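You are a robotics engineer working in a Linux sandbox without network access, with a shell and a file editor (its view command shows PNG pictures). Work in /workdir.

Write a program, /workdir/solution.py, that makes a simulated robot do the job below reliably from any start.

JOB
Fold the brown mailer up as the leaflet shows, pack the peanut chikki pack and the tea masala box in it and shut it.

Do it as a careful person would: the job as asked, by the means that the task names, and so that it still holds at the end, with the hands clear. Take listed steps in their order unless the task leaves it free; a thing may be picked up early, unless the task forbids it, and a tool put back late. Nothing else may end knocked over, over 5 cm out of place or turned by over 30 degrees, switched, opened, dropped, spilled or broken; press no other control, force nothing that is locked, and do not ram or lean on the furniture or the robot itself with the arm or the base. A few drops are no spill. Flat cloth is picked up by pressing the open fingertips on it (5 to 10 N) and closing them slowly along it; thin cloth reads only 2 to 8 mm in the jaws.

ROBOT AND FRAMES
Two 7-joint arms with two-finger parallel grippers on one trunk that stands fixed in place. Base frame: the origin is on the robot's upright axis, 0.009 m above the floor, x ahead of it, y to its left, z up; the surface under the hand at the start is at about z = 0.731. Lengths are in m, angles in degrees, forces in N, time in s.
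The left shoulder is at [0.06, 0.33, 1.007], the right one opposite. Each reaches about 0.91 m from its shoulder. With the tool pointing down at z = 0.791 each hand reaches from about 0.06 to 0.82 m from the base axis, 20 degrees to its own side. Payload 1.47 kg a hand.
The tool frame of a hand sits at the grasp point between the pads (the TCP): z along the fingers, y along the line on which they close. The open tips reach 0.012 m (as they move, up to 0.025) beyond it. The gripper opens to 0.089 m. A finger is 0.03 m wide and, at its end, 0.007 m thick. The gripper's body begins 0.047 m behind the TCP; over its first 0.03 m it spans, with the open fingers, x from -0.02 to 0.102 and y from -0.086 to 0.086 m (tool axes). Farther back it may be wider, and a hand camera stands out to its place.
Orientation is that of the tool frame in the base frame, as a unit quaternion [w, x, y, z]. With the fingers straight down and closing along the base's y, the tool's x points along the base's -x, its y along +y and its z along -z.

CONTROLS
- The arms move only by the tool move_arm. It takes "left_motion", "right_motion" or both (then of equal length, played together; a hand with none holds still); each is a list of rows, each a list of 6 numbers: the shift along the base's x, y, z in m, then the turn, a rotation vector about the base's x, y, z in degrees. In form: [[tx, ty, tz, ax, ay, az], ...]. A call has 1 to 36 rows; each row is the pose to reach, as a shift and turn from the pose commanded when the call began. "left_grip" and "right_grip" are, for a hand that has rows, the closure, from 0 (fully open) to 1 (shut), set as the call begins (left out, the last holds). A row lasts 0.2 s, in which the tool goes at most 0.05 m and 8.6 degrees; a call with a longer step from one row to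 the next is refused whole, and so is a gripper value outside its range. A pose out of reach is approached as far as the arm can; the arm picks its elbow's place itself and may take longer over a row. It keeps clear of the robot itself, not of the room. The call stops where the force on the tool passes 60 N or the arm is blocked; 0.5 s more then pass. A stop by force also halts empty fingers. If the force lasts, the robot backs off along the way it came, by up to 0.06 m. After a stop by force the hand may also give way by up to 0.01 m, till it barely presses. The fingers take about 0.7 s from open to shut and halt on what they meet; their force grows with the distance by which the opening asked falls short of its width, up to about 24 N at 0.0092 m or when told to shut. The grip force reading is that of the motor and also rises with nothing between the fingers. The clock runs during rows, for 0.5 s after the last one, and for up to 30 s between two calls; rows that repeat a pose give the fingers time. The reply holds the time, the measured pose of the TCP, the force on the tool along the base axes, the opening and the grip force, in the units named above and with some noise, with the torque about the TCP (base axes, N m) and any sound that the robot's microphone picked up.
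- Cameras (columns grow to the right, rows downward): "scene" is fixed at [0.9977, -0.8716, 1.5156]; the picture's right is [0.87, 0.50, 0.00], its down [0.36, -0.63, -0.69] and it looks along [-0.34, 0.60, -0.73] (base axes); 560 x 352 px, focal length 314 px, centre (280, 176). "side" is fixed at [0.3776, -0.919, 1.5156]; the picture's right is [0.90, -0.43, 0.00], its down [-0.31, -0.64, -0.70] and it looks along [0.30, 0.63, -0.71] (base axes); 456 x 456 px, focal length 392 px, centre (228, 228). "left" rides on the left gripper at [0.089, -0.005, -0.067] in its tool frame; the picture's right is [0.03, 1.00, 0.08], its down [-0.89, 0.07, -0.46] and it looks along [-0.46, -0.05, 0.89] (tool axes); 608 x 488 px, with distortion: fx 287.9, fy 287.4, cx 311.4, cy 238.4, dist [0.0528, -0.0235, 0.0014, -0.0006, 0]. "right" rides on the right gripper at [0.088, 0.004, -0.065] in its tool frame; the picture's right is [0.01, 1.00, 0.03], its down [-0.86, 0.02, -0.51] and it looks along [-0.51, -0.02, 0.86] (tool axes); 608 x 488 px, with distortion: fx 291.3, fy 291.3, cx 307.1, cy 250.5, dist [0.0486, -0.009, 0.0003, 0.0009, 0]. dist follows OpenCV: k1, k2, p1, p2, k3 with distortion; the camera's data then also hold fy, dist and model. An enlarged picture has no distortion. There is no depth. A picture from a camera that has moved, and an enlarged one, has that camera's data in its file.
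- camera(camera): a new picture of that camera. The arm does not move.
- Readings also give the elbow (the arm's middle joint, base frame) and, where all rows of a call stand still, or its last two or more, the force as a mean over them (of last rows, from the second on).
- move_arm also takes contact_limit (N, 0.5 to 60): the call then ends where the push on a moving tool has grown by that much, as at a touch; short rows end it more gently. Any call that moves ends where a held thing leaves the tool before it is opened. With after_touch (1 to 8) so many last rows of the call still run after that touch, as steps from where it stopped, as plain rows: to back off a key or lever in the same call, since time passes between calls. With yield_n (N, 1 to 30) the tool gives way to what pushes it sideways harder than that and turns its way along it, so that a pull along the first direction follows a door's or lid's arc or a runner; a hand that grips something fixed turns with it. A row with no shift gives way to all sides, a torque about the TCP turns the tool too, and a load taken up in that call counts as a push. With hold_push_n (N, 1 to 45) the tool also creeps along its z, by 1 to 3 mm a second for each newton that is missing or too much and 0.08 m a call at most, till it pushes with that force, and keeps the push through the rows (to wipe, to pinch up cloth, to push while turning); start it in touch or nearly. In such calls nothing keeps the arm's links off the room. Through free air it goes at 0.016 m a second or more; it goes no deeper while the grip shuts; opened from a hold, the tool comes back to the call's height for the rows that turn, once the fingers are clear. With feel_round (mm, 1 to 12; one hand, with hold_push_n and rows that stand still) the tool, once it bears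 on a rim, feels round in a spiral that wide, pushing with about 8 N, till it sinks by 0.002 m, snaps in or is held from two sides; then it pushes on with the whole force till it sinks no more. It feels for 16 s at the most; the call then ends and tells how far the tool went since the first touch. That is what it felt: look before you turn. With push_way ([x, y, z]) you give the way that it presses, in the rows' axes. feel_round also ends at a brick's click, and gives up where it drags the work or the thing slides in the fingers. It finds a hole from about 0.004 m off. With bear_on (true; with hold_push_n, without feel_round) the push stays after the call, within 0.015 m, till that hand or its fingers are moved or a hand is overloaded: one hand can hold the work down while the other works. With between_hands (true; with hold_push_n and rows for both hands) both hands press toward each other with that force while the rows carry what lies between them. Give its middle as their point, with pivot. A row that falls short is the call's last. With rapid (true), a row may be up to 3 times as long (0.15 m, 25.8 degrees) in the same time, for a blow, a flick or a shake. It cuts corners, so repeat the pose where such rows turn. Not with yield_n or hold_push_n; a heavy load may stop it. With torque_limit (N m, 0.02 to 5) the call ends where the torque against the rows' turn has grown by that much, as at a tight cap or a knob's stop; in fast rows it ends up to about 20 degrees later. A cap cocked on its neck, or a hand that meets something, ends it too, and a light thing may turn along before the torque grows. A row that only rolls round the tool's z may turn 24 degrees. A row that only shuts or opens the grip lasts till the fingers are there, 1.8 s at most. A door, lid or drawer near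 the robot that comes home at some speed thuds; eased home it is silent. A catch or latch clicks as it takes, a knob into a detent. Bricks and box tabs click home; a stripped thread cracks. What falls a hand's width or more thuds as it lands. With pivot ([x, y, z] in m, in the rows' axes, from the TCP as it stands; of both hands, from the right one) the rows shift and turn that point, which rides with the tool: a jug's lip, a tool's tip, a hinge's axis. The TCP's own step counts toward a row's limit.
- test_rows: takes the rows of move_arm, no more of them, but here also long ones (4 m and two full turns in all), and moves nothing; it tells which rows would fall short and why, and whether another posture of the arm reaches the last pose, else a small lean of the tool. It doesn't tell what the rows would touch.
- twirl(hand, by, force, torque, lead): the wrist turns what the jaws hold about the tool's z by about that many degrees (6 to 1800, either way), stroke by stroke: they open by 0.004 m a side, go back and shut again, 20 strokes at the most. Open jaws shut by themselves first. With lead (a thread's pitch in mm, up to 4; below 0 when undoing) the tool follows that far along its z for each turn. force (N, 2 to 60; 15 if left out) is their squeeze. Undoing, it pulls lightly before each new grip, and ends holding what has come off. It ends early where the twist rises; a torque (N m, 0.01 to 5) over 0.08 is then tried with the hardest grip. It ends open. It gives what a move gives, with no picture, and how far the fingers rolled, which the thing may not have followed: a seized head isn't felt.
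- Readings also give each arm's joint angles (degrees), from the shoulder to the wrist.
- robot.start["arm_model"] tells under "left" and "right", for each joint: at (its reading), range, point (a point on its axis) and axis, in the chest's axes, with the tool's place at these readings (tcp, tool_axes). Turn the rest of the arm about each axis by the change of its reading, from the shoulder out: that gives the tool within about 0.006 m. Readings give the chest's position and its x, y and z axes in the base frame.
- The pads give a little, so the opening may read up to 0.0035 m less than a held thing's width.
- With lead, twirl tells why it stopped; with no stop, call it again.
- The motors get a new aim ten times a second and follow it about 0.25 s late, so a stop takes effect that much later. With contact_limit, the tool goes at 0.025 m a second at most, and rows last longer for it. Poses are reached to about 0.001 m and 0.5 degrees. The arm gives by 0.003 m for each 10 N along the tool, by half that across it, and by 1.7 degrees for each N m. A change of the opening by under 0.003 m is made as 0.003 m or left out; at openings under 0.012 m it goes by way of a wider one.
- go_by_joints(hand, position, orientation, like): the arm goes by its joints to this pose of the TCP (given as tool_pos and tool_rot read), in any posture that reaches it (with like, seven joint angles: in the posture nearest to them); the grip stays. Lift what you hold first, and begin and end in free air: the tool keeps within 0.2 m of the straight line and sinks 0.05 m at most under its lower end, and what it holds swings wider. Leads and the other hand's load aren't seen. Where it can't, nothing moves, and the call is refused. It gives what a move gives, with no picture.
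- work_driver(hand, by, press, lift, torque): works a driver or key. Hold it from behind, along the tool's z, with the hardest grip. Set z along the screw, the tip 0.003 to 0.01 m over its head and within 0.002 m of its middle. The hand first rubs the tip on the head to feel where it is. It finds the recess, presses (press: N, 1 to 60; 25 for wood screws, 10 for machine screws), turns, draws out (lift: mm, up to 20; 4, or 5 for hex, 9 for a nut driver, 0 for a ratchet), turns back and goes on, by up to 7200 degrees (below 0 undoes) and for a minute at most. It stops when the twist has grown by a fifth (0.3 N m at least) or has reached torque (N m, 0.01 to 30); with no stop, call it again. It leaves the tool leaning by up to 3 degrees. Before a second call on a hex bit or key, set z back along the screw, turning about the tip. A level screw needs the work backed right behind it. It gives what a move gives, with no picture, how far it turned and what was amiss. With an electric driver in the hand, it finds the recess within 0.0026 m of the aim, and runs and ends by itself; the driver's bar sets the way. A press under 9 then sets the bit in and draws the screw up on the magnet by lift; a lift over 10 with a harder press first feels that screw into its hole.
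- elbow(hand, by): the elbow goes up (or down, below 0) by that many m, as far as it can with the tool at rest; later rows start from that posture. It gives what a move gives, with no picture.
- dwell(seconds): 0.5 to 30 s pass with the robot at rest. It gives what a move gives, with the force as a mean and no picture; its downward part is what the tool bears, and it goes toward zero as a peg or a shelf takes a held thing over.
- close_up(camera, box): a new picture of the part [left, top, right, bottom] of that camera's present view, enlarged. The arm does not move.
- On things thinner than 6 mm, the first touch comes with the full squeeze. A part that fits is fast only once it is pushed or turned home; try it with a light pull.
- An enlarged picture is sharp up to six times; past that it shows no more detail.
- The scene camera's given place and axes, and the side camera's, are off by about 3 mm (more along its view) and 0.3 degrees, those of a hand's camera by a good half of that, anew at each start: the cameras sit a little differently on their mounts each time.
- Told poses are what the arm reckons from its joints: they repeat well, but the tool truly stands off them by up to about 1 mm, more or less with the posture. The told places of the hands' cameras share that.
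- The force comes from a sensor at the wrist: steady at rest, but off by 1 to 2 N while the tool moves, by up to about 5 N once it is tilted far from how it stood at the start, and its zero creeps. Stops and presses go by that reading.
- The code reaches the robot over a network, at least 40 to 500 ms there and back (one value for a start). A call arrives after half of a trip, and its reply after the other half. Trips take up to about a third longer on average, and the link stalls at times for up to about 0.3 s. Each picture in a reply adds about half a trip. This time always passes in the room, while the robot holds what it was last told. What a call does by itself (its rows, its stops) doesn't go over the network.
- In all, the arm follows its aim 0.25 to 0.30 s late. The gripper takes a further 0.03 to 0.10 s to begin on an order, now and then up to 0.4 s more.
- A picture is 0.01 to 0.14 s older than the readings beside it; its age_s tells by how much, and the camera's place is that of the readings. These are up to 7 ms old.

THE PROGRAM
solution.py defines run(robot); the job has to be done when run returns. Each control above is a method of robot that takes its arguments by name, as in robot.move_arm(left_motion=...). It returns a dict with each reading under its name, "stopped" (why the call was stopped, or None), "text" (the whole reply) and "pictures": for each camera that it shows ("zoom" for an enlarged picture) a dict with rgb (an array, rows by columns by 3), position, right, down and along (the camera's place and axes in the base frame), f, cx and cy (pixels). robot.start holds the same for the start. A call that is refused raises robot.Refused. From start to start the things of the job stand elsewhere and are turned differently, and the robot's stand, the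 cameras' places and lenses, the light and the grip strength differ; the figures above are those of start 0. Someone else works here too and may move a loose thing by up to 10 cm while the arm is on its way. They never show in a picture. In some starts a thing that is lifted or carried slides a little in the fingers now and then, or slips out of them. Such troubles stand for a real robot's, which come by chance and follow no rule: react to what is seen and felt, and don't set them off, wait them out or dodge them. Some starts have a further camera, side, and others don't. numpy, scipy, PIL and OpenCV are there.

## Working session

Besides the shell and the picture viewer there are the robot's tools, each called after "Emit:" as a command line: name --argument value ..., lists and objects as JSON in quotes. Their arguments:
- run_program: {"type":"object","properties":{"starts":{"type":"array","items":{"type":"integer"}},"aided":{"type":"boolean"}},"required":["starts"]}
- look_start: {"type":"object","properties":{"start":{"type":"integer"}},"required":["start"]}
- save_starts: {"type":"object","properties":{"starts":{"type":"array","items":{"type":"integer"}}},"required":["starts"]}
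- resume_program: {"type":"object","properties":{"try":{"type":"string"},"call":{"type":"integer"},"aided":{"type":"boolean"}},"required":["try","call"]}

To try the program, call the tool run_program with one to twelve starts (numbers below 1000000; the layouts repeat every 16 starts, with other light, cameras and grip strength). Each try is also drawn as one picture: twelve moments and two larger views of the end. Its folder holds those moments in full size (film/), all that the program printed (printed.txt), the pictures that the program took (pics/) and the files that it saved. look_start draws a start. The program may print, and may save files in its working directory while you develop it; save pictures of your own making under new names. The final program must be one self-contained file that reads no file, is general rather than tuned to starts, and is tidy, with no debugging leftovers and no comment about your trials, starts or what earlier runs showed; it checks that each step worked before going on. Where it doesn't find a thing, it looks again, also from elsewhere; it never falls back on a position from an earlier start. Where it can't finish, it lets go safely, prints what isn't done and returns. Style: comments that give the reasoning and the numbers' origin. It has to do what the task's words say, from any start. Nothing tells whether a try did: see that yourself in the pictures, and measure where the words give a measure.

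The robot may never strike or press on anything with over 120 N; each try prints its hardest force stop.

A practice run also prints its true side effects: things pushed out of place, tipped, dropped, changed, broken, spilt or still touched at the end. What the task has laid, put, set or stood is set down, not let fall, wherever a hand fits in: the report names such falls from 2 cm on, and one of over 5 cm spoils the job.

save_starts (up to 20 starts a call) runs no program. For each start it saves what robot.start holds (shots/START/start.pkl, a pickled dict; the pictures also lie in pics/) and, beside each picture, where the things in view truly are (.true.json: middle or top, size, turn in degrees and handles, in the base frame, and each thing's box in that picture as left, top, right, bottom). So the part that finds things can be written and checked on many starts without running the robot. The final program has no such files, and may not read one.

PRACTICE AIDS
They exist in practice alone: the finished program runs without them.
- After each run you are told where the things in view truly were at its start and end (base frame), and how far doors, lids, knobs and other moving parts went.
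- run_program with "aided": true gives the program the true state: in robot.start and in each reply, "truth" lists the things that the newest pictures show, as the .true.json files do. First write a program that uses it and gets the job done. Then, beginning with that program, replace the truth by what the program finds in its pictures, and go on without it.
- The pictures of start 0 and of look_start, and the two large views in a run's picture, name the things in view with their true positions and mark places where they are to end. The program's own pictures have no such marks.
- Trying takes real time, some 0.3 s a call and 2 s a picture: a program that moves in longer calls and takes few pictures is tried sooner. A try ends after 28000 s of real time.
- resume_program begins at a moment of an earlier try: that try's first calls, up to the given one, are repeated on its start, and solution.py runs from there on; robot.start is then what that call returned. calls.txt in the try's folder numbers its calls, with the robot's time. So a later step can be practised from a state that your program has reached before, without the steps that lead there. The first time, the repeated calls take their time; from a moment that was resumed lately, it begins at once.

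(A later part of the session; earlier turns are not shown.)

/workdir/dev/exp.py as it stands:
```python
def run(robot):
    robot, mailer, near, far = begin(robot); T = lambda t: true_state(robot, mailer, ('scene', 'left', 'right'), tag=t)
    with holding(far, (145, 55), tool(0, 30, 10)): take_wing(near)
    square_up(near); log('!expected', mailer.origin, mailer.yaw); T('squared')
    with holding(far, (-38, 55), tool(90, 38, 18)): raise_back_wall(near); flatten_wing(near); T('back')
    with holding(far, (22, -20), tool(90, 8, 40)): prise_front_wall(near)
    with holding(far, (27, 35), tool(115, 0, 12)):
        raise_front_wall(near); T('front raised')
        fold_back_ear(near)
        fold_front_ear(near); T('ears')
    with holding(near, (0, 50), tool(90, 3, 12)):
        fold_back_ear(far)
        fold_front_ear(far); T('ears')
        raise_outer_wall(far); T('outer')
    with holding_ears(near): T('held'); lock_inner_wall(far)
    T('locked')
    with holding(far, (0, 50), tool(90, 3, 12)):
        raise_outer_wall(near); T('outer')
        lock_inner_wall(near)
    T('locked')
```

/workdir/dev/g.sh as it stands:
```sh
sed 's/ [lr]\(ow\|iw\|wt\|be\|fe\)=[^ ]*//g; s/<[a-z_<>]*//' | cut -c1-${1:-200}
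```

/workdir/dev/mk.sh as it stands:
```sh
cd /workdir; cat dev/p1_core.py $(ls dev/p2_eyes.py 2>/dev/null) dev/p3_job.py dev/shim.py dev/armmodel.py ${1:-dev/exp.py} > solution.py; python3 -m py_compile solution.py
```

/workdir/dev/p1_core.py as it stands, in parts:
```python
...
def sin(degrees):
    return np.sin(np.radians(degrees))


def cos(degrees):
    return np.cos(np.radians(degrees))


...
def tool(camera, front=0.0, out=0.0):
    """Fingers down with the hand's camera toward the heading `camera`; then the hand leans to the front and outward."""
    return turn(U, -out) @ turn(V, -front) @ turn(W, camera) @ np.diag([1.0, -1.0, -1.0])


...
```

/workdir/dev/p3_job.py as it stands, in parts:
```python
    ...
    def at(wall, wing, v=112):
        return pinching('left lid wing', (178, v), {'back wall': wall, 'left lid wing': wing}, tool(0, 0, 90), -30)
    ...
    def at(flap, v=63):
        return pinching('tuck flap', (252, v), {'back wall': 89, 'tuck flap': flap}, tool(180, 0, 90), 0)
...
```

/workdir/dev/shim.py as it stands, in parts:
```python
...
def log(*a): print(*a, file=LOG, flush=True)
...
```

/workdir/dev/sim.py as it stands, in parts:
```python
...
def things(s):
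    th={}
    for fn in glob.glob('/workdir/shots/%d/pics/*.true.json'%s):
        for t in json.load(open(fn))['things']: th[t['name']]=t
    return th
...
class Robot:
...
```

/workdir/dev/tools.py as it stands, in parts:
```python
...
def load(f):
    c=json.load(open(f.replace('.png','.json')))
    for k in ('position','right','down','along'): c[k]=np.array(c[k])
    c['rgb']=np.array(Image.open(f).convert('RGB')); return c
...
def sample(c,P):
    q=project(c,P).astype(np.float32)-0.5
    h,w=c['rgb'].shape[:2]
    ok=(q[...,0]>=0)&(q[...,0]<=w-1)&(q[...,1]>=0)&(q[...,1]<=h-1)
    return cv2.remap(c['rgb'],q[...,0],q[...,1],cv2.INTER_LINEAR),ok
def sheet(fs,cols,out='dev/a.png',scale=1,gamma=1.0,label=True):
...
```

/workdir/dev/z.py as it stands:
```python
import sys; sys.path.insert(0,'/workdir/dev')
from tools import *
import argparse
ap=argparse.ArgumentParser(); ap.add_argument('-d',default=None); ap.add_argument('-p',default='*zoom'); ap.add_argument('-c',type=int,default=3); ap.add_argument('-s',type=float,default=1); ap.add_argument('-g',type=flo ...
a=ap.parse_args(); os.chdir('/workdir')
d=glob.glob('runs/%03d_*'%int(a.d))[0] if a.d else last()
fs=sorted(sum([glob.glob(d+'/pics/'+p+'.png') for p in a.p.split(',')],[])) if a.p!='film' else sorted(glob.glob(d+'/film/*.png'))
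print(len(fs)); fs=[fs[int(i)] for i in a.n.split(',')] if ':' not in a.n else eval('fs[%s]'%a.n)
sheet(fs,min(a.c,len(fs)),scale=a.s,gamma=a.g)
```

Emit:
resume_program --try "031_start12" --call 277 --aided true

```text
start 12: the program ran to its end; ended at 826 s after 89 calls; force stops 0; side effects: none; picture: runs/034_start12/film.png
truly, at the start (base frame, m): brown mailer middle [0.593, -0.021, 0.738], turned -80.0 degrees; peanut chikki pack middle [0.574, -0.325, 0.744], turned -109.0 degrees; brown mailer inside top [0.596, -0.02, 0.739], turned -80.0 degrees; tea masala box middle [0.658, 0.285, 0.746], turned -80.0 degrees; brown mailer right front ear middle [0.53, -0.147, 0.738], turned to -0.0 degrees (shut 90.0, open 0.0); brown mailer left front ear middle [0.49, 0.077, 0.738], turned to -0.0 degrees (shut 90.0, open 0.0); brown mailer front wall middle [0.509, -0.036, 0.738], turned to 0.0 degrees (shut 90.0, open 0.0); brown mailer left inner wall middle [0.558, 0.171, 0.738], turned to 0.0 degrees (shut 90.0, open 0.0); brown mailer left wall top middle [0.564, 0.137, 0.738], turned to 0.0 degrees (shut 90.0, open 0.0); brown mailer left outer wall middle [0.57, 0.103, 0.738], turned to -0.0 degrees (shut 90.0, open 0.0); brown mailer right outer wall middle [0.615, -0.144, 0.738], turned to -0.0 degrees (shut 90.0, open 0.0); brown mailer right wall top middle [0.621, -0.178, 0.738], turned to 0.0 degrees (shut 90.0, open 0.0); brown mailer right inner wall middle [0.627, -0.212, 0.738], turned to 0.0 degrees (shut 90.0, open 0.0); brown mailer left back ear middle [0.655, 0.106, 0.738], turned to 0.0 degrees (shut 90.0, open 0.0); brown mailer right back ear middle [0.695, -0.118, 0.738], turned to 0.0 degrees (shut 90.0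, open 0.0); brown mailer back wall middle [0.677, -0.005, 0.738], turned to -0.0 degrees (shut 90.0, open 0.0)
truly, at the end (base frame, m): brown mailer middle [0.596, -0.021, 0.738], turned -81.0 degrees; peanut chikki pack middle [0.574, -0.325, 0.744], turned -109.0 degrees; brown mailer inside top [0.6, -0.02, 0.739], turned -81.0 degrees; tea masala box middle [0.658, 0.285, 0.746], turned -80.0 degrees; brown mailer left wall top middle [0.582, 0.069, 0.8], turned to 93.6 degrees (shut 90.0, open 0.0); brown mailer right wall top middle [0.61, -0.11, 0.801], turned to 86.1 degrees (shut 90.0, open 0.0); brown mailer left outer wall middle [0.581, 0.072, 0.769], turned to 89.6 degrees (shut 90.0, open 0.0); brown mailer right outer wall middle [0.61, -0.113, 0.769], turned to 89.6 degrees (shut 90.0, open 0.0); brown mailer left inner wall middle [0.582, 0.065, 0.769], turned to 85.8 degrees (shut 90.0, open 0.0); brown mailer left lid wing middle [0.585, 0.057, 0.775], turned to 97.8 degrees (shut 90.0, open 0.0); brown mailer right lid wing middle [0.609, -0.098, 0.775], turned to 99.1 degrees (shut 90.0, open 0.0); brown mailer front wall middle [0.542, -0.029, 0.769], turned to 89.4 degrees (shut 90.0, open 0.0); brown mailer tuck flap middle [0.545, -0.029, 0.768], turned to 88.1 degrees (shut 90.0, open 0.0); brown mailer lid middle [0.596, -0.021, 0.798], turned to 91.5 degrees (shut 90.0, open 0.0); brown mailer back wall middle [0.649, -0.012, 0.769], turned to 91.0 degrees (shut 90.0, open 0.0)
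truly, parts that move: brown mailer right front ear turns from 90 (shut) to 0 (open) degrees: -0 at the start, -0 to -0 on the way, -0 at the end; brown mailer left front ear turns from 90 (shut) to 0 (open) degrees: -0 at the start, -0 to 89.5 on the way, 89.5 at the end; brown mailer front wall turns from 90 (shut) to 0 (open) degrees: 0 at the start, 0 to 90 on the way, 89.4 at the end; brown mailer left inner wall turns from 90 (shut) to 0 (open) degrees: 0 at the start, 0 to 92.7 on the way, 85.8 at the end; brown mailer left wall top turns from 90 (shut) to 0 (open) degrees: 0 at the start, 0 to 94.9 on the way, 93.6 at the end; brown mailer left outer wall turns from 90 (shut) to 0 (open) degrees: -0 at the start, -0 to 90.4 on the way, 89.6 at the end; brown mailer right outer wall turns from 90 (shut) to 0 (open) degrees: -0 at the start, -0 to 89.6 on the way, 89.6 at the end; brown mailer right wall top turns from 90 (shut) to 0 (open) degrees: 0 at the start, 0 to 86.3 on the way, 86.1 at the end
```

```bash
cd /workdir; cat runs/034_start12/log.txt | sh dev/g.sh 200; python3 dev/z.py -c 2
```

```text
  TRUTH  #4 bw=91 fw=89 | [595.1 -21.8 736.4] 10.4
  TRUTH  #7 bw=91 fw=89 | [595.1 -21.7 736.4] 10.4
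#10  holding_box r [-54.5  56.4  61.4] F [ 0.3 -0.2  0.3] o3  
#15  fold_flap l [ 57.3  87.1 199.5] F [0.1 0.2 0.3] o3  
#16  crease l [ 28.2  87.1 158.2] F [-1.3  0.5  3.4] o3  
  TRUTH top #18 bw=89 fw=90 llw=-15 tf=111 | [595.  -21.6 736.4] 10.4
#19  fold_flap l [ 30.   86.9 182.8] F [-0.1  0.   2.9] o3  
#20  fold_flap l [ 29.6  87.4 181.7] F [-0.1  0.   0.2] o30  
  TRUTH flap #24 bw=89 fw=90 llw=-4 tf=64 | [595.  -21.6 736.4] 10.4
#25 swing_for enter l [-129.6  259.6  229.2] F [0.4 0.2 0.4] o30 ['poor reach 8 [-45. -32.  55. 133.  28.  69.  95.]'] 
#27  crease l [ 25.5  55.7 123.3] F [-0.9 -0.3  0.3] o0  
  TRUTH top #29 bw=89 fw=90 llw=166 l=-4 tf=64 | [595.5 -21.6 736.4] 10.1
  TRUTH wing #33 bw=89 fw=90 llw=98 tf=64 | [595.3 -21.8 736.4] 10.1
#35  holding_box r [-54.6  57.1  61.2] F [-0.1  0.1  0.5] o18  
#39  holding_box l [-54.3  56.6  61.6] F [0.  0.2 0.3] o3  
#44  crease r [ 23.7  54.5 124.3] F [-1.5  0.3 -0.3] o0  
  TRUTH top #46 bw=89 fw=90 llw=98 l=-4 rlw=168 tf=64 | [594.8 -22.8 736.4] 10.4
  TRUTH wing #50 bw=89 fw=90 llw=98 rlw=99 tf=64 | [594.5 -23.2 736.4] 10.1
#52  holding_box l [-52.6  58.6  61.6] F [ 0.3 -0.2 -0.2] o18  
#62 swing_for enter r [-130.5  259.6  230.1] F [ 0.2 -0.3 -0.4] o0 ['poor reach 8 [ 39.  -4. -35. 120.  -2.  63.  85.]'] 
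#64  shut_lid r [-12.2  -0.8 156.2] F [-1.8 -0.1  4.8] o40  
  TRUTH wings in #65 bw=91 fw=90 llw=97 l=30 rlw=99 tf=110 | [595.5 -20.8 736.4] 8.9
#66  shut_lid r [-31.3  -1.4 123.1] F [-6.5 -0.6  4.3] o39  
  TRUTH tucked #67 bw=88 fw=90 llw=97 l=61 rlw=99 tf=114 | [595.5 -20.7 736.4] 9.0
#68  shut_lid r [-45.5  -0.1 100.3] F [-2.  -0.3  1.4] o38  
  TRUTH entered #69 bw=89 fw=90 llw=97 l=73 rlw=99 tf=101 | [595.4 -20.6 736.4] 8.9
#70  shut_lid r [-48.4  -0.2  95.1] F [ 0.2  0.1 -0.2] o54  
#71  shut_lid r [-52.2  -0.8  73.7] F [-1.2  0.2  2. ] o54  
  TRUTH down #72 bw=90 fw=90 llw=98 l=88 rlw=99 tf=92 | [595.5 -20.6 736.4] 8.9
#73  shut_lid r [-62.4   0.1 132.4] F [-0.2 -0.1  0.3] o54  
  TRUTH free #74 bw=90 fw=90 llw=98 l=88 rlw=99 tf=92 | [595.5 -20.5 736.4] 8.9
#75  shut_lid r [-39.5   0.3  94.6] F [ 0.1  0.1 -0.2] o0  
  TRUTH pressed home #79 bw=91 fw=89 llw=98 l=92 rlw=99 tf=88 | [595.5 -20.7 736.4] 8.9
  TRUTH shut #85 bw=91 fw=89 llw=98 l=92 rlw=99 tf=88 | [595.6 -20.7 736.4] 9.0
  TRUTH end #90 bw=91 fw=89 llw=98 l=92 rlw=99 tf=88 | [595.6 -20.5 736.4] 9.0
2
```

View /workdir/dev/a.png

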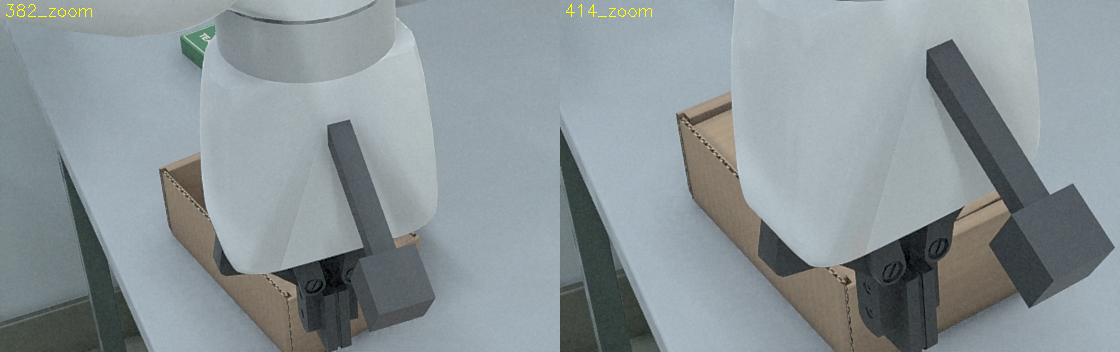

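```bash
cd /workdir
python3 - <<'E'
import sys; sys.path.insert(0,'dev')
from tools import *
sheet(['shots/%d/pics/000_%s.png'%(s,'left' if s%2 else 'right') for s in range(16,36)],5,scale=.5,label=False)
import pickle
st=pickle.load(open('shots/3/start.pkl','rb')); print({k:(v if k!='rgb' else v.shape) for k,v in st['pictures']['left'].items()}); print(st.keys())
for s in range(0,36,1):
    st=pickle.load(open('shots/%d/start.pkl'%s,'rb')); print(s,np.round(st['left_tool_pos'],2),np.round(st['right_tool_pos'],2),np.round(st['left_tool_rot'],1),np.round(st['chest position'],3),end=' | ' if s%2==0 else '\n')
E
```

```text
{'position': array([0.2661, 0.6101, 1.121 ]), 'right': array([-0.0576,  0.9977, -0.0348]), 'down': array([0.8441, 0.0673, 0.5318]), 'along': array([ 0.533 ,  0.0013, -0.8461]), 'f': 284.1, 'cx': 306.5, 'cy': 245.3, 'fy': 284.1, 'dist': array([ 0.0164, -0.012 , -0.0002,  0.    ,  0.    ]), 'model': 'radial', 'age_s': 0.026, 'rgb': (488, 608, 3)}
dict_keys(['stopped', 'text', 'time_s', 'left_tool_pos', 'left_tool_rot', 'left_ft_force', 'left_wrist_torque', 'left_opening', 'left_grasp_force', 'left_joint angles', 'left_elbow', 'right_tool_pos', 'right_tool_rot', 'right_ft_force', 'right_wrist_torque', 'right_opening', 'right_grasp_force', 'right_joint angles', 'right_elbow', 'chest position', 'chest axes', 'pictures', 'arm_model'])
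0 [0.43 0.16 1.01] [ 0.51 -0.27  1.02] [0. 0. 1. 0.] [-0.    -0.     1.007] | 1 [0.44 0.13 1.01] [ 0.43 -0.17  1.  ] [0. 0. 1. 0.] [-0.    -0.     1.007]
2 [0.4  0.33 1.07] [ 0.46 -0.05  1.04] [0. 0. 1. 0.] [0.    0.    1.007] | 3 [0.35 0.61 1.05] [ 0.53 -0.26  1.  ] [0. 0. 1. 0.] [ 0.    -0.     1.007]
4 [0.38 0.1  1.07] [ 0.5  -0.28  0.97] [-0. -0.  1. -0.] [-0.    -0.     1.007] | 5 [0.42 0.19 1.05] [ 0.43 -0.18  1.07] [0. 0. 1. 0.] [-0.     0.     1.007]
6 [0.43 0.17 1.07] [ 0.44 -0.15  1.05] [0. 0. 1. 0.] [-0.    -0.     1.007] | 7 [0.45 0.1  1.03] [ 0.41 -0.22  1.05] [ 0. -0.  1.  0.] [-0.     0.     1.007]
8 [0.45 0.67 0.99] [ 0.5  -0.24  0.99] [0. 0. 1. 0.] [-0.    -0.     1.007] | 9 [0.44 0.16 1.07] [ 0.56 -0.26  0.99] [0. 0. 1. 0.] [-0.     0.     1.007]
10 [0.43 0.16 1.05] [ 0.43 -0.16  1.05] [0. 0. 1. 0.] [-0.    -0.     1.007] | 11 [0.44 0.15 1.02] [ 0.44 -0.68  0.99] [0. 0. 1. 0.] [-0.    -0.     1.007]
12 [0.43 0.16 1.06] [ 0.43 -0.18  1.04] [ 0. -0.  1. -0.] [ 0.    -0.     1.007] | 13 [0.38 0.57 1.07] [ 0.41 -0.21  1.08] [0. 0. 1. 0.] [-0.    -0.     1.007]
14 [0.57 0.22 0.99] [ 0.47 -0.15  1.02] [ 0. -0.  1.  0.] [-0.    -0.     1.007] | 15 [0.6  0.28 0.99] [ 0.43 -0.17  1.07] [0. 0. 1. 0.] [-0.    -0.     1.007]
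16 [0.53 0.16 0.97] [ 0.56 -0.32  1.03] [0. 0. 1. 0.] [-0.    -0.     1.007] | 17 [0.44 0.14 1.  ] [ 0.41 -0.22  1.05] [0. 0. 1. 0.] [0.    0.    1.007]
18 [0.29 0.66 1.05] [ 0.4  -0.54  1.08] [ 0. -0.  1. -0.] [ 0.    -0.     1.007] | 19 [0.35 0.61 1.01] [ 0.42 -0.19  1.08] [0. 0. 1. 0.] [-0.     0.     1.007]
20 [0.49 0.14 0.97] [ 0.41 -0.22  1.05] [ 0. -0.  1.  0.] [0.    0.    1.007] | 21 [0.44 0.67 0.98] [ 0.35 -0.61  1.02] [0. 0. 1. 0.] [-0.     0.     1.007]
22 [0.35 0.6  1.01] [ 0.43 -0.16  1.06] [0. 0. 1. 0.] [ 0.    -0.     1.007] | 23 [0.44 0.15 1.02] [ 0.45 -0.22  1.06] [ 0. -0.  1.  0.] [ 0.    -0.     1.007]
24 [0.45 0.67 1.03] [ 0.58 -0.27  0.98] [0. 0. 1. 0.] [-0.     0.     1.007] | 25 [0.44 0.14 1.06] [ 0.52 -0.29  1.01] [-0.  0.  1. -0.] [0.    0.    1.007]
26 [0.57 0.22 0.99] [ 0.44 -0.16  1.05] [0. 0. 1. 0.] [ 0.    -0.     1.007] | 27 [0.42 0.18 1.01] [ 0.35 -0.6   1.05] [0. 0. 1. 0.] [ 0.    -0.     1.007]
28 [0.6  0.21 0.98] [ 0.4  -0.23  1.04] [0. 0. 1. 0.] [0.    0.    1.007] | 29 [0.58 0.2  0.98] [ 0.53 -0.31  0.99] [-0.  0.  1.  0.] [-0.    -0.     1.007]
30 [0.47 0.26 1.01] [ 0.47 -0.25  0.97] [ 0. -0.  1. -0.] [0.    0.    1.007] | 31 [0.45 0.26 0.99] [ 0.44 -0.13  1.06] [0. 0. 1. 0.] [ 0.    -0.     1.007]
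32 [0.44 0.15 1.05] [ 0.4  -0.23  1.07] [0. 0. 1. 0.] [-0.    -0.     1.007] | 33 [0.43 0.18 1.07] [ 0.41 -0.21  1.02] [ 0. -0.  1. -0.] [-0.    -0.     1.007]
34 [0.29 0.65 1.09] [ 0.38 -0.08  1.08] [ 0.  0.  1. -0.] [-0.     0.     1.007] | 35 [0.35 0.61 1.08] [ 0.44 -0.67  1.03] [0. 0. 1. 0.] [-0.     0.     1.007]
```

View /workdir/dev/a.png

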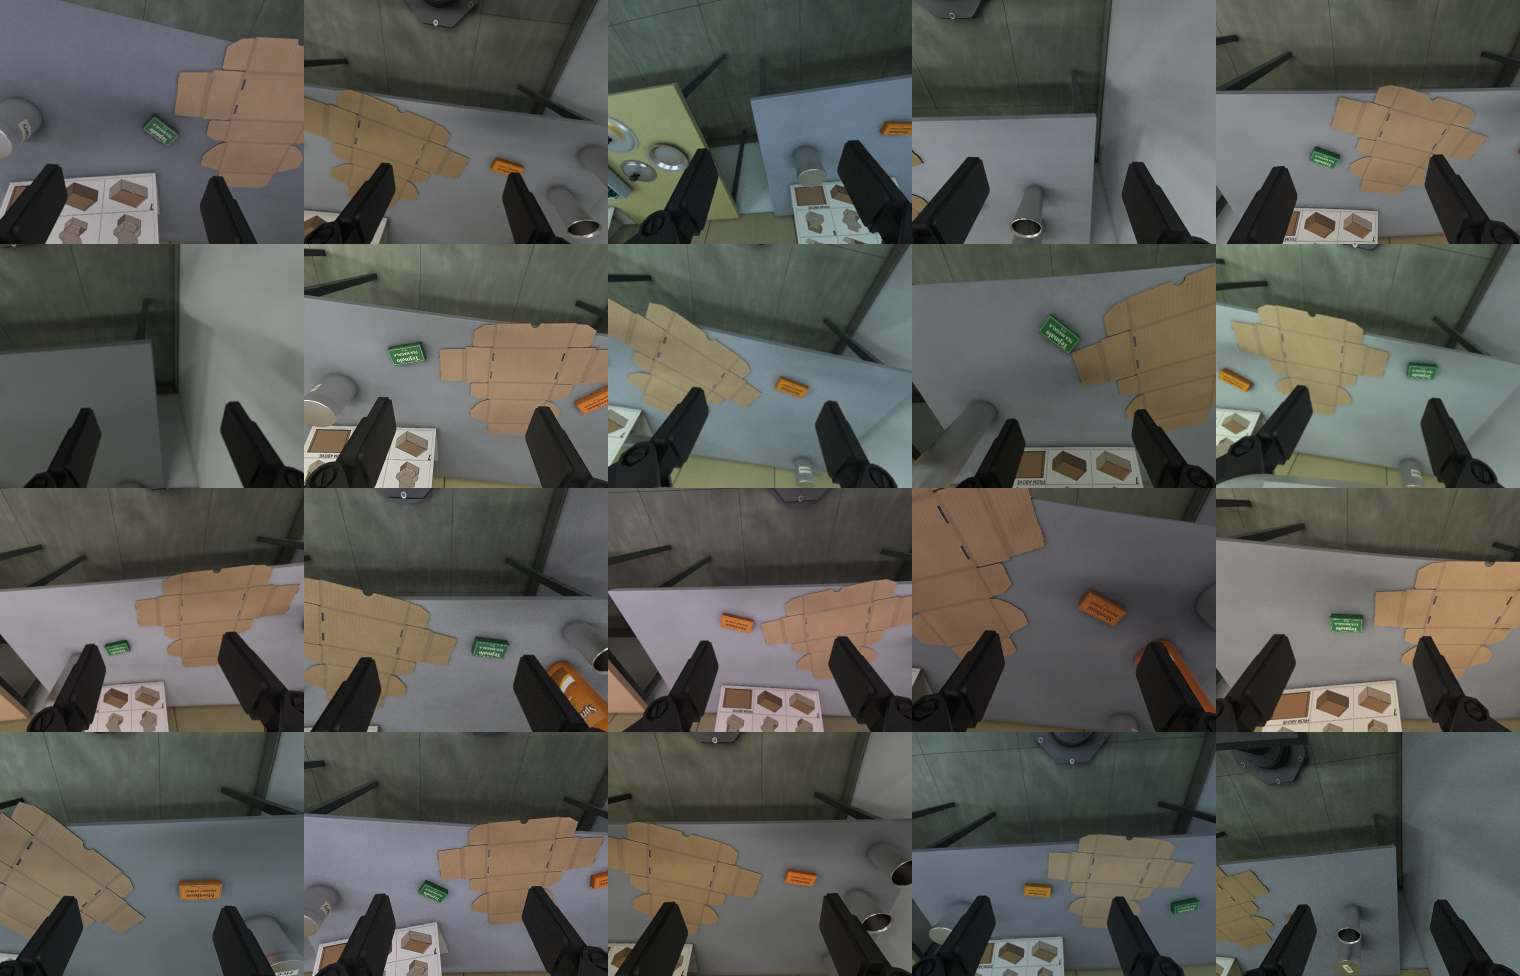

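```bash
cd /workdir; cat > /tmp/c.py <<'E'
import sys,pickle; sys.path.insert(0,'dev')
from tools import *
import sim
from scipy.spatial.transform import Rotation as R
np.set_printoptions(precision=2,suppress=True,linewidth=170)
rows={k:[] for k in ('table','card','floor','chikki','tea','noise','cam','tvar')}; others={}
for s in range(36):
    th=sim.things(s); m=th['brown mailer']; st=pickle.load(open('shots/%d/start.pkl'%s,'rb')); z=m['foot_top_z'][0]
    a=np.radians(m['yaw']+90); A=np.array([[np.cos(a),-np.sin(a)],[np.sin(a),np.cos(a)]])
    for n,t in th.items():
        if not n.startswith(('brown mailer','peanut','tea m')): others.setdefault(n,[]).append((s,np.round(np.array(t.get('centre',t.get('top'))[:2])*1000).astype(int).tolist()))
    if s<16:
        tw=-np.clip(np.degrees(a),-19,19); sh=np.array([.57,0])-m['centre'][:2]; sh*=min(1,.018/np.linalg.norm(sh)); b=a+np.radians(tw); B=np.array([[np.cos(b),-np.sin(b)],[np.sin(b),np.cos(b)]])
        print(s,m['centre'][:2],m['yaw']+90,*[(n[0],(B.T@(np.array(th[n]['centre'][:2])-m['centre'][:2]-sh)*1000).round().astype(int).tolist(),int((th[n]['yaw']-np.degrees(b)+90)%180-90),th[n]['centre'][:2]) for n in ('peanut chikki pack','tea masala box')])
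    for h in ('left','right'):
        c=st['pictures'][h]; Rt=R.from_quat(np.roll(st[h+'_tool_rot'],-1)).as_matrix()
        rows['cam'].append(np.r_[Rt.T@(c['position']-st[h+'_tool_pos'])*1000,Rt.T@c['along'],(Rt.T@c['right'])[0],c['f']])
        def px(P):
            v,ok=sample(c,np.array(P)[None]); v=v[ok].astype(float); v=v[v.max(1)>30] if len(v) else v; return v if len(v)>len(P)*.4 else None
        g=np.random.rand(400,2)*2-1
        loc=lambda uv,zz:np.c_[uv@A.T+m['centre'][:2],np.full(len(uv),zz)]
        t=px(np.c_[g*[.06,.06]+[.6,m['centre'][1]+(.36 if h=='left' else -.36)],np.full(400,z)])
        if t is None: continue
        T=np.median(t,0); lc=lambda v:np.c_[np.log(v[:,0]/T[0])-np.log(v[:,2]/T[2]),np.log(v[:,0]/T[0])-np.log(v[:,1]/T[1]),v[:,0]/T[0]]
        rows['table'].append(np.r_[np.log(T[0]/T[2]),np.log(T[0]/T[1]),T[1]])
        rows['noise'].append(1.48*np.median(np.abs(np.diff(c['rgb'].astype(float)[::,::3],axis=1)),axis=(0,1))/1.41)
        for k,P in (('card',loc(g*[.05,.08],z)),('floor',np.c_[g*[.03,.1]+[.42,m['centre'][1]],np.full(400,z)]),('chikki',np.c_[g*.018+th['peanut chikki pack']['centre'][:2],np.full(400,z+.018)] if 'peanut chikki pack' in th else None),('tea',np.c_[g*.018+th['tea masala box']['centre'][:2],np.full(400,z+.02)] if 'tea masala box' in th else None)):
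            v=px(P) if P is not None else None
            if v is not None: rows[k].append(np.median(lc(v+1),0))
for k,v in rows.items(): print(k,len(v)); print(np.percentile(v,[0,10,50,90,100],axis=0).T) if len(v) else 0
for n,v in others.items(): print(n,len(v),np.abs([p for _,p in v]).min(0),np.abs([p for _,p in v]).max(0))
E
python3 /tmp/c.py
```

```text
0 [0.58, -0.034] 3.0 ('p', [84, 275], -74, [0.659, 0.258]) ('t', [106, -265], 56, [0.681, -0.282])
1 [0.594, -0.035] -21.0 ('p', [48, 326], 78, [0.643, 0.304]) ('t', [16, -298], 38, [0.589, -0.319])
2 [0.557, 0.119] -4.0 ('p', [75, -242], 85, [0.634, -0.141]) ('t', [140, 285], -72, [0.699, 0.386])
3 [0.597, 0.019] 17.0 ('p', [147, 306], 55, [0.729, 0.315]) ('t', [57, -324], -85, [0.639, -0.315])
4 [0.603, -0.073] -20.0 ('p', [89, 373], 86, [0.691, 0.315]) ('t', [77, -273], 60, [0.668, -0.331])
5 [0.614, -0.014] -25.0 ('p', [97, -226], 80, [0.67, -0.243]) ('t', [-69, 229], -86, [0.552, 0.226])
6 [0.588, 0.018] 3.0 ('p', [107, 231], -43, [0.682, 0.236]) ('t', [-9, -295], -76, [0.566, -0.29])
7 [0.594, -0.065] -34.0 ('p', [-27, 288], 88, [0.636, 0.237]) ('t', [96, -310], -68, [0.6, -0.372])
8 [0.594, -0.042] 13.0 ('p', [145, 341], 74, [0.73, 0.315]) ('t', [-31, -266], 47, [0.554, -0.292])
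9 [0.563, -0.044] -7.0 ('p', [132, -304], 54, [0.698, -0.33]) ('t', [26, 315], -89, [0.592, 0.289])
10 [0.595, 0.019] 0.0 ('p', [95, 353], -72, [0.676, 0.361]) ('t', [142, -304], -81, [0.723, -0.296])
11 [0.581, -0.009] -16.0 ('p', [169, -256], 55, [0.739, -0.256]) ('t', [52, 304], 81, [0.622, 0.304])
12 [0.593, -0.021] 10.0 ('p', [-6, -316], 71, [0.574, -0.325]) ('t', [78, 294], -80, [0.658, 0.285])
13 [0.589, -0.074] 17.0 ('p', [94, 325], 64, [0.679, 0.268]) ('t', [104, -313], -66, [0.689, -0.37])
14 [0.576, 0.008] 1.0 ('p', [-26, 288], -70, [0.544, 0.288]) ('t', [49, -283], 89, [0.619, -0.283])
15 [0.595, 0.048] -42.0 ('p', [-118, 314], -60, [0.601, 0.367]) ('t', [127, -227], -65, [0.615, -0.227])
table 72
[[ -0.3   -0.16  -0.06   0.03   0.08]
 [ -0.16  -0.1   -0.02   0.03   0.08]
 [ 77.    91.1  116.   143.6  195.  ]]
card 57
[[0.35 0.45 0.5  0.58 0.61]
 [0.12 0.17 0.21 0.23 0.26]
 [0.95 1.07 1.26 1.54 2.  ]]
floor 46
[[ 0.1   0.13  0.16  0.2   0.21]
 [-0.06 -0.04 -0.02 -0.    0.02]
 [ 0.31  0.38  0.55  0.7   0.86]]
chikki 41
[[0.03 1.15 1.42 1.71 2.09]
 [0.01 0.44 0.51 0.57 0.64]
 [0.21 1.1  1.46 1.68 2.01]]
tea 41
[[-0.04  0.    0.04  0.07  0.09]
 [-0.39 -0.36 -0.3  -0.25 -0.  ]
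 [ 0.27  0.59  0.72  0.81  0.89]]
noise 72
[[1.05 1.05 2.1  3.15 3.15]
 [1.05 1.05 2.1  3.15 3.15]
 [1.05 1.05 2.1  3.15 3.15]]
cam 72
[[ 80.44  82.21  86.36  90.3   92.81]
 [ -6.76  -5.55  -1.52   4.51   6.17]
 [-71.07 -70.53 -67.32 -64.91 -64.04]
 [ -0.59  -0.58  -0.52  -0.46  -0.45]
 [ -0.07  -0.06  -0.01   0.05   0.07]
 [  0.81   0.82   0.85   0.89   0.9 ]
 [ -0.11  -0.08   0.02   0.07   0.11]
 [265.8  279.2  302.55 343.56 355.  ]]
tvar 0
tamarind canister 3 [690 527] [750 529]
steel tumbler 4 [571 508] [681 527]
cleaner bottle 4 [580 410] [802 488]
steel water bottle 3 [743 434] [820 531]
rice tin 2 [647 491] [722 541]
```

```bash
cd /workdir; sh dev/mk.sh dev/exp.py; cat > /tmp/zone.py <<'E'
import sys,os; sys.path.insert(0,'/workdir/dev'); sys.path.insert(0,'/workdir'); os.chdir('/tmp')
import sim, solution, numpy as np, cv2, mujoco
r=sim.Robot(10,pose=(.57,0.001,0.1),away=1); r.verbose=0; m,d=r.m,r.d
V={}
for g in range(m.ngeom):
    if r.side[g] or ':' in r.gn[g]:
        if m.geom_type[g]==7: i=m.geom_dataid[g]; v=m.mesh_vert[m.mesh_vertadr[i]:m.mesh_vertadr[i]+m.mesh_vertnum[i]]
        elif m.geom_type[g]==6: v=np.array([[a,b,c] for a in (-1,1) for b in (-1,1) for c in (-1,1)])*m.geom_size[g]
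        else: continue
        V[g]=np.vstack([v,((v[:,None]+v)/2).reshape(-1,3)[::3]])
low=np.full((2,120,180),99.); z0=d.body('base').xpos[2]-.0015; t=r.tick; n=[0]
def tick(k):
    t(k); n[0]+=1
    if n[0]%5: return
    for g,v in V.items():
        if d.geom_xpos[g][2]>z0+.12: continue
        p=(d.geom_xpos[g]+v@d.geom_xmat[g].reshape(3,3).T-[.57,0,z0])*1000; p=p[p[:,2]<40]
        np.minimum.at(low[int(r.side[g]>0)],(((350-p[:,0])/5).astype(int).clip(0,119),((450-p[:,1])/5).astype(int)),p[:,2])
r.tick=tick; solution.run(r)
im=np.zeros((120,180,3),np.uint8); im[low[0]<25]=(60,110,160); im[low[1]<38]=(120,60,60); im[low[1]<27]=(0,0,255); im=cv2.resize(im,None,fx=5,fy=5,interpolation=0)
for u in range(-200,350,50): cv2.line(im,(0,350-u),(900,350-u),(90,90,90),1); cv2.putText(im,str(u),(0,348-u),0,.4,(255,255,255))
for v in range(-400,450,50): cv2.line(im,(450-v,0),(450-v,600),(90,90,90),1); cv2.putText(im,str(v),(450-v,595),0,.4,(255,255,255))
cv2.imwrite('/workdir/dev/a.png',im)
E
python3 /tmp/zone.py
```

```text
(no output)
```

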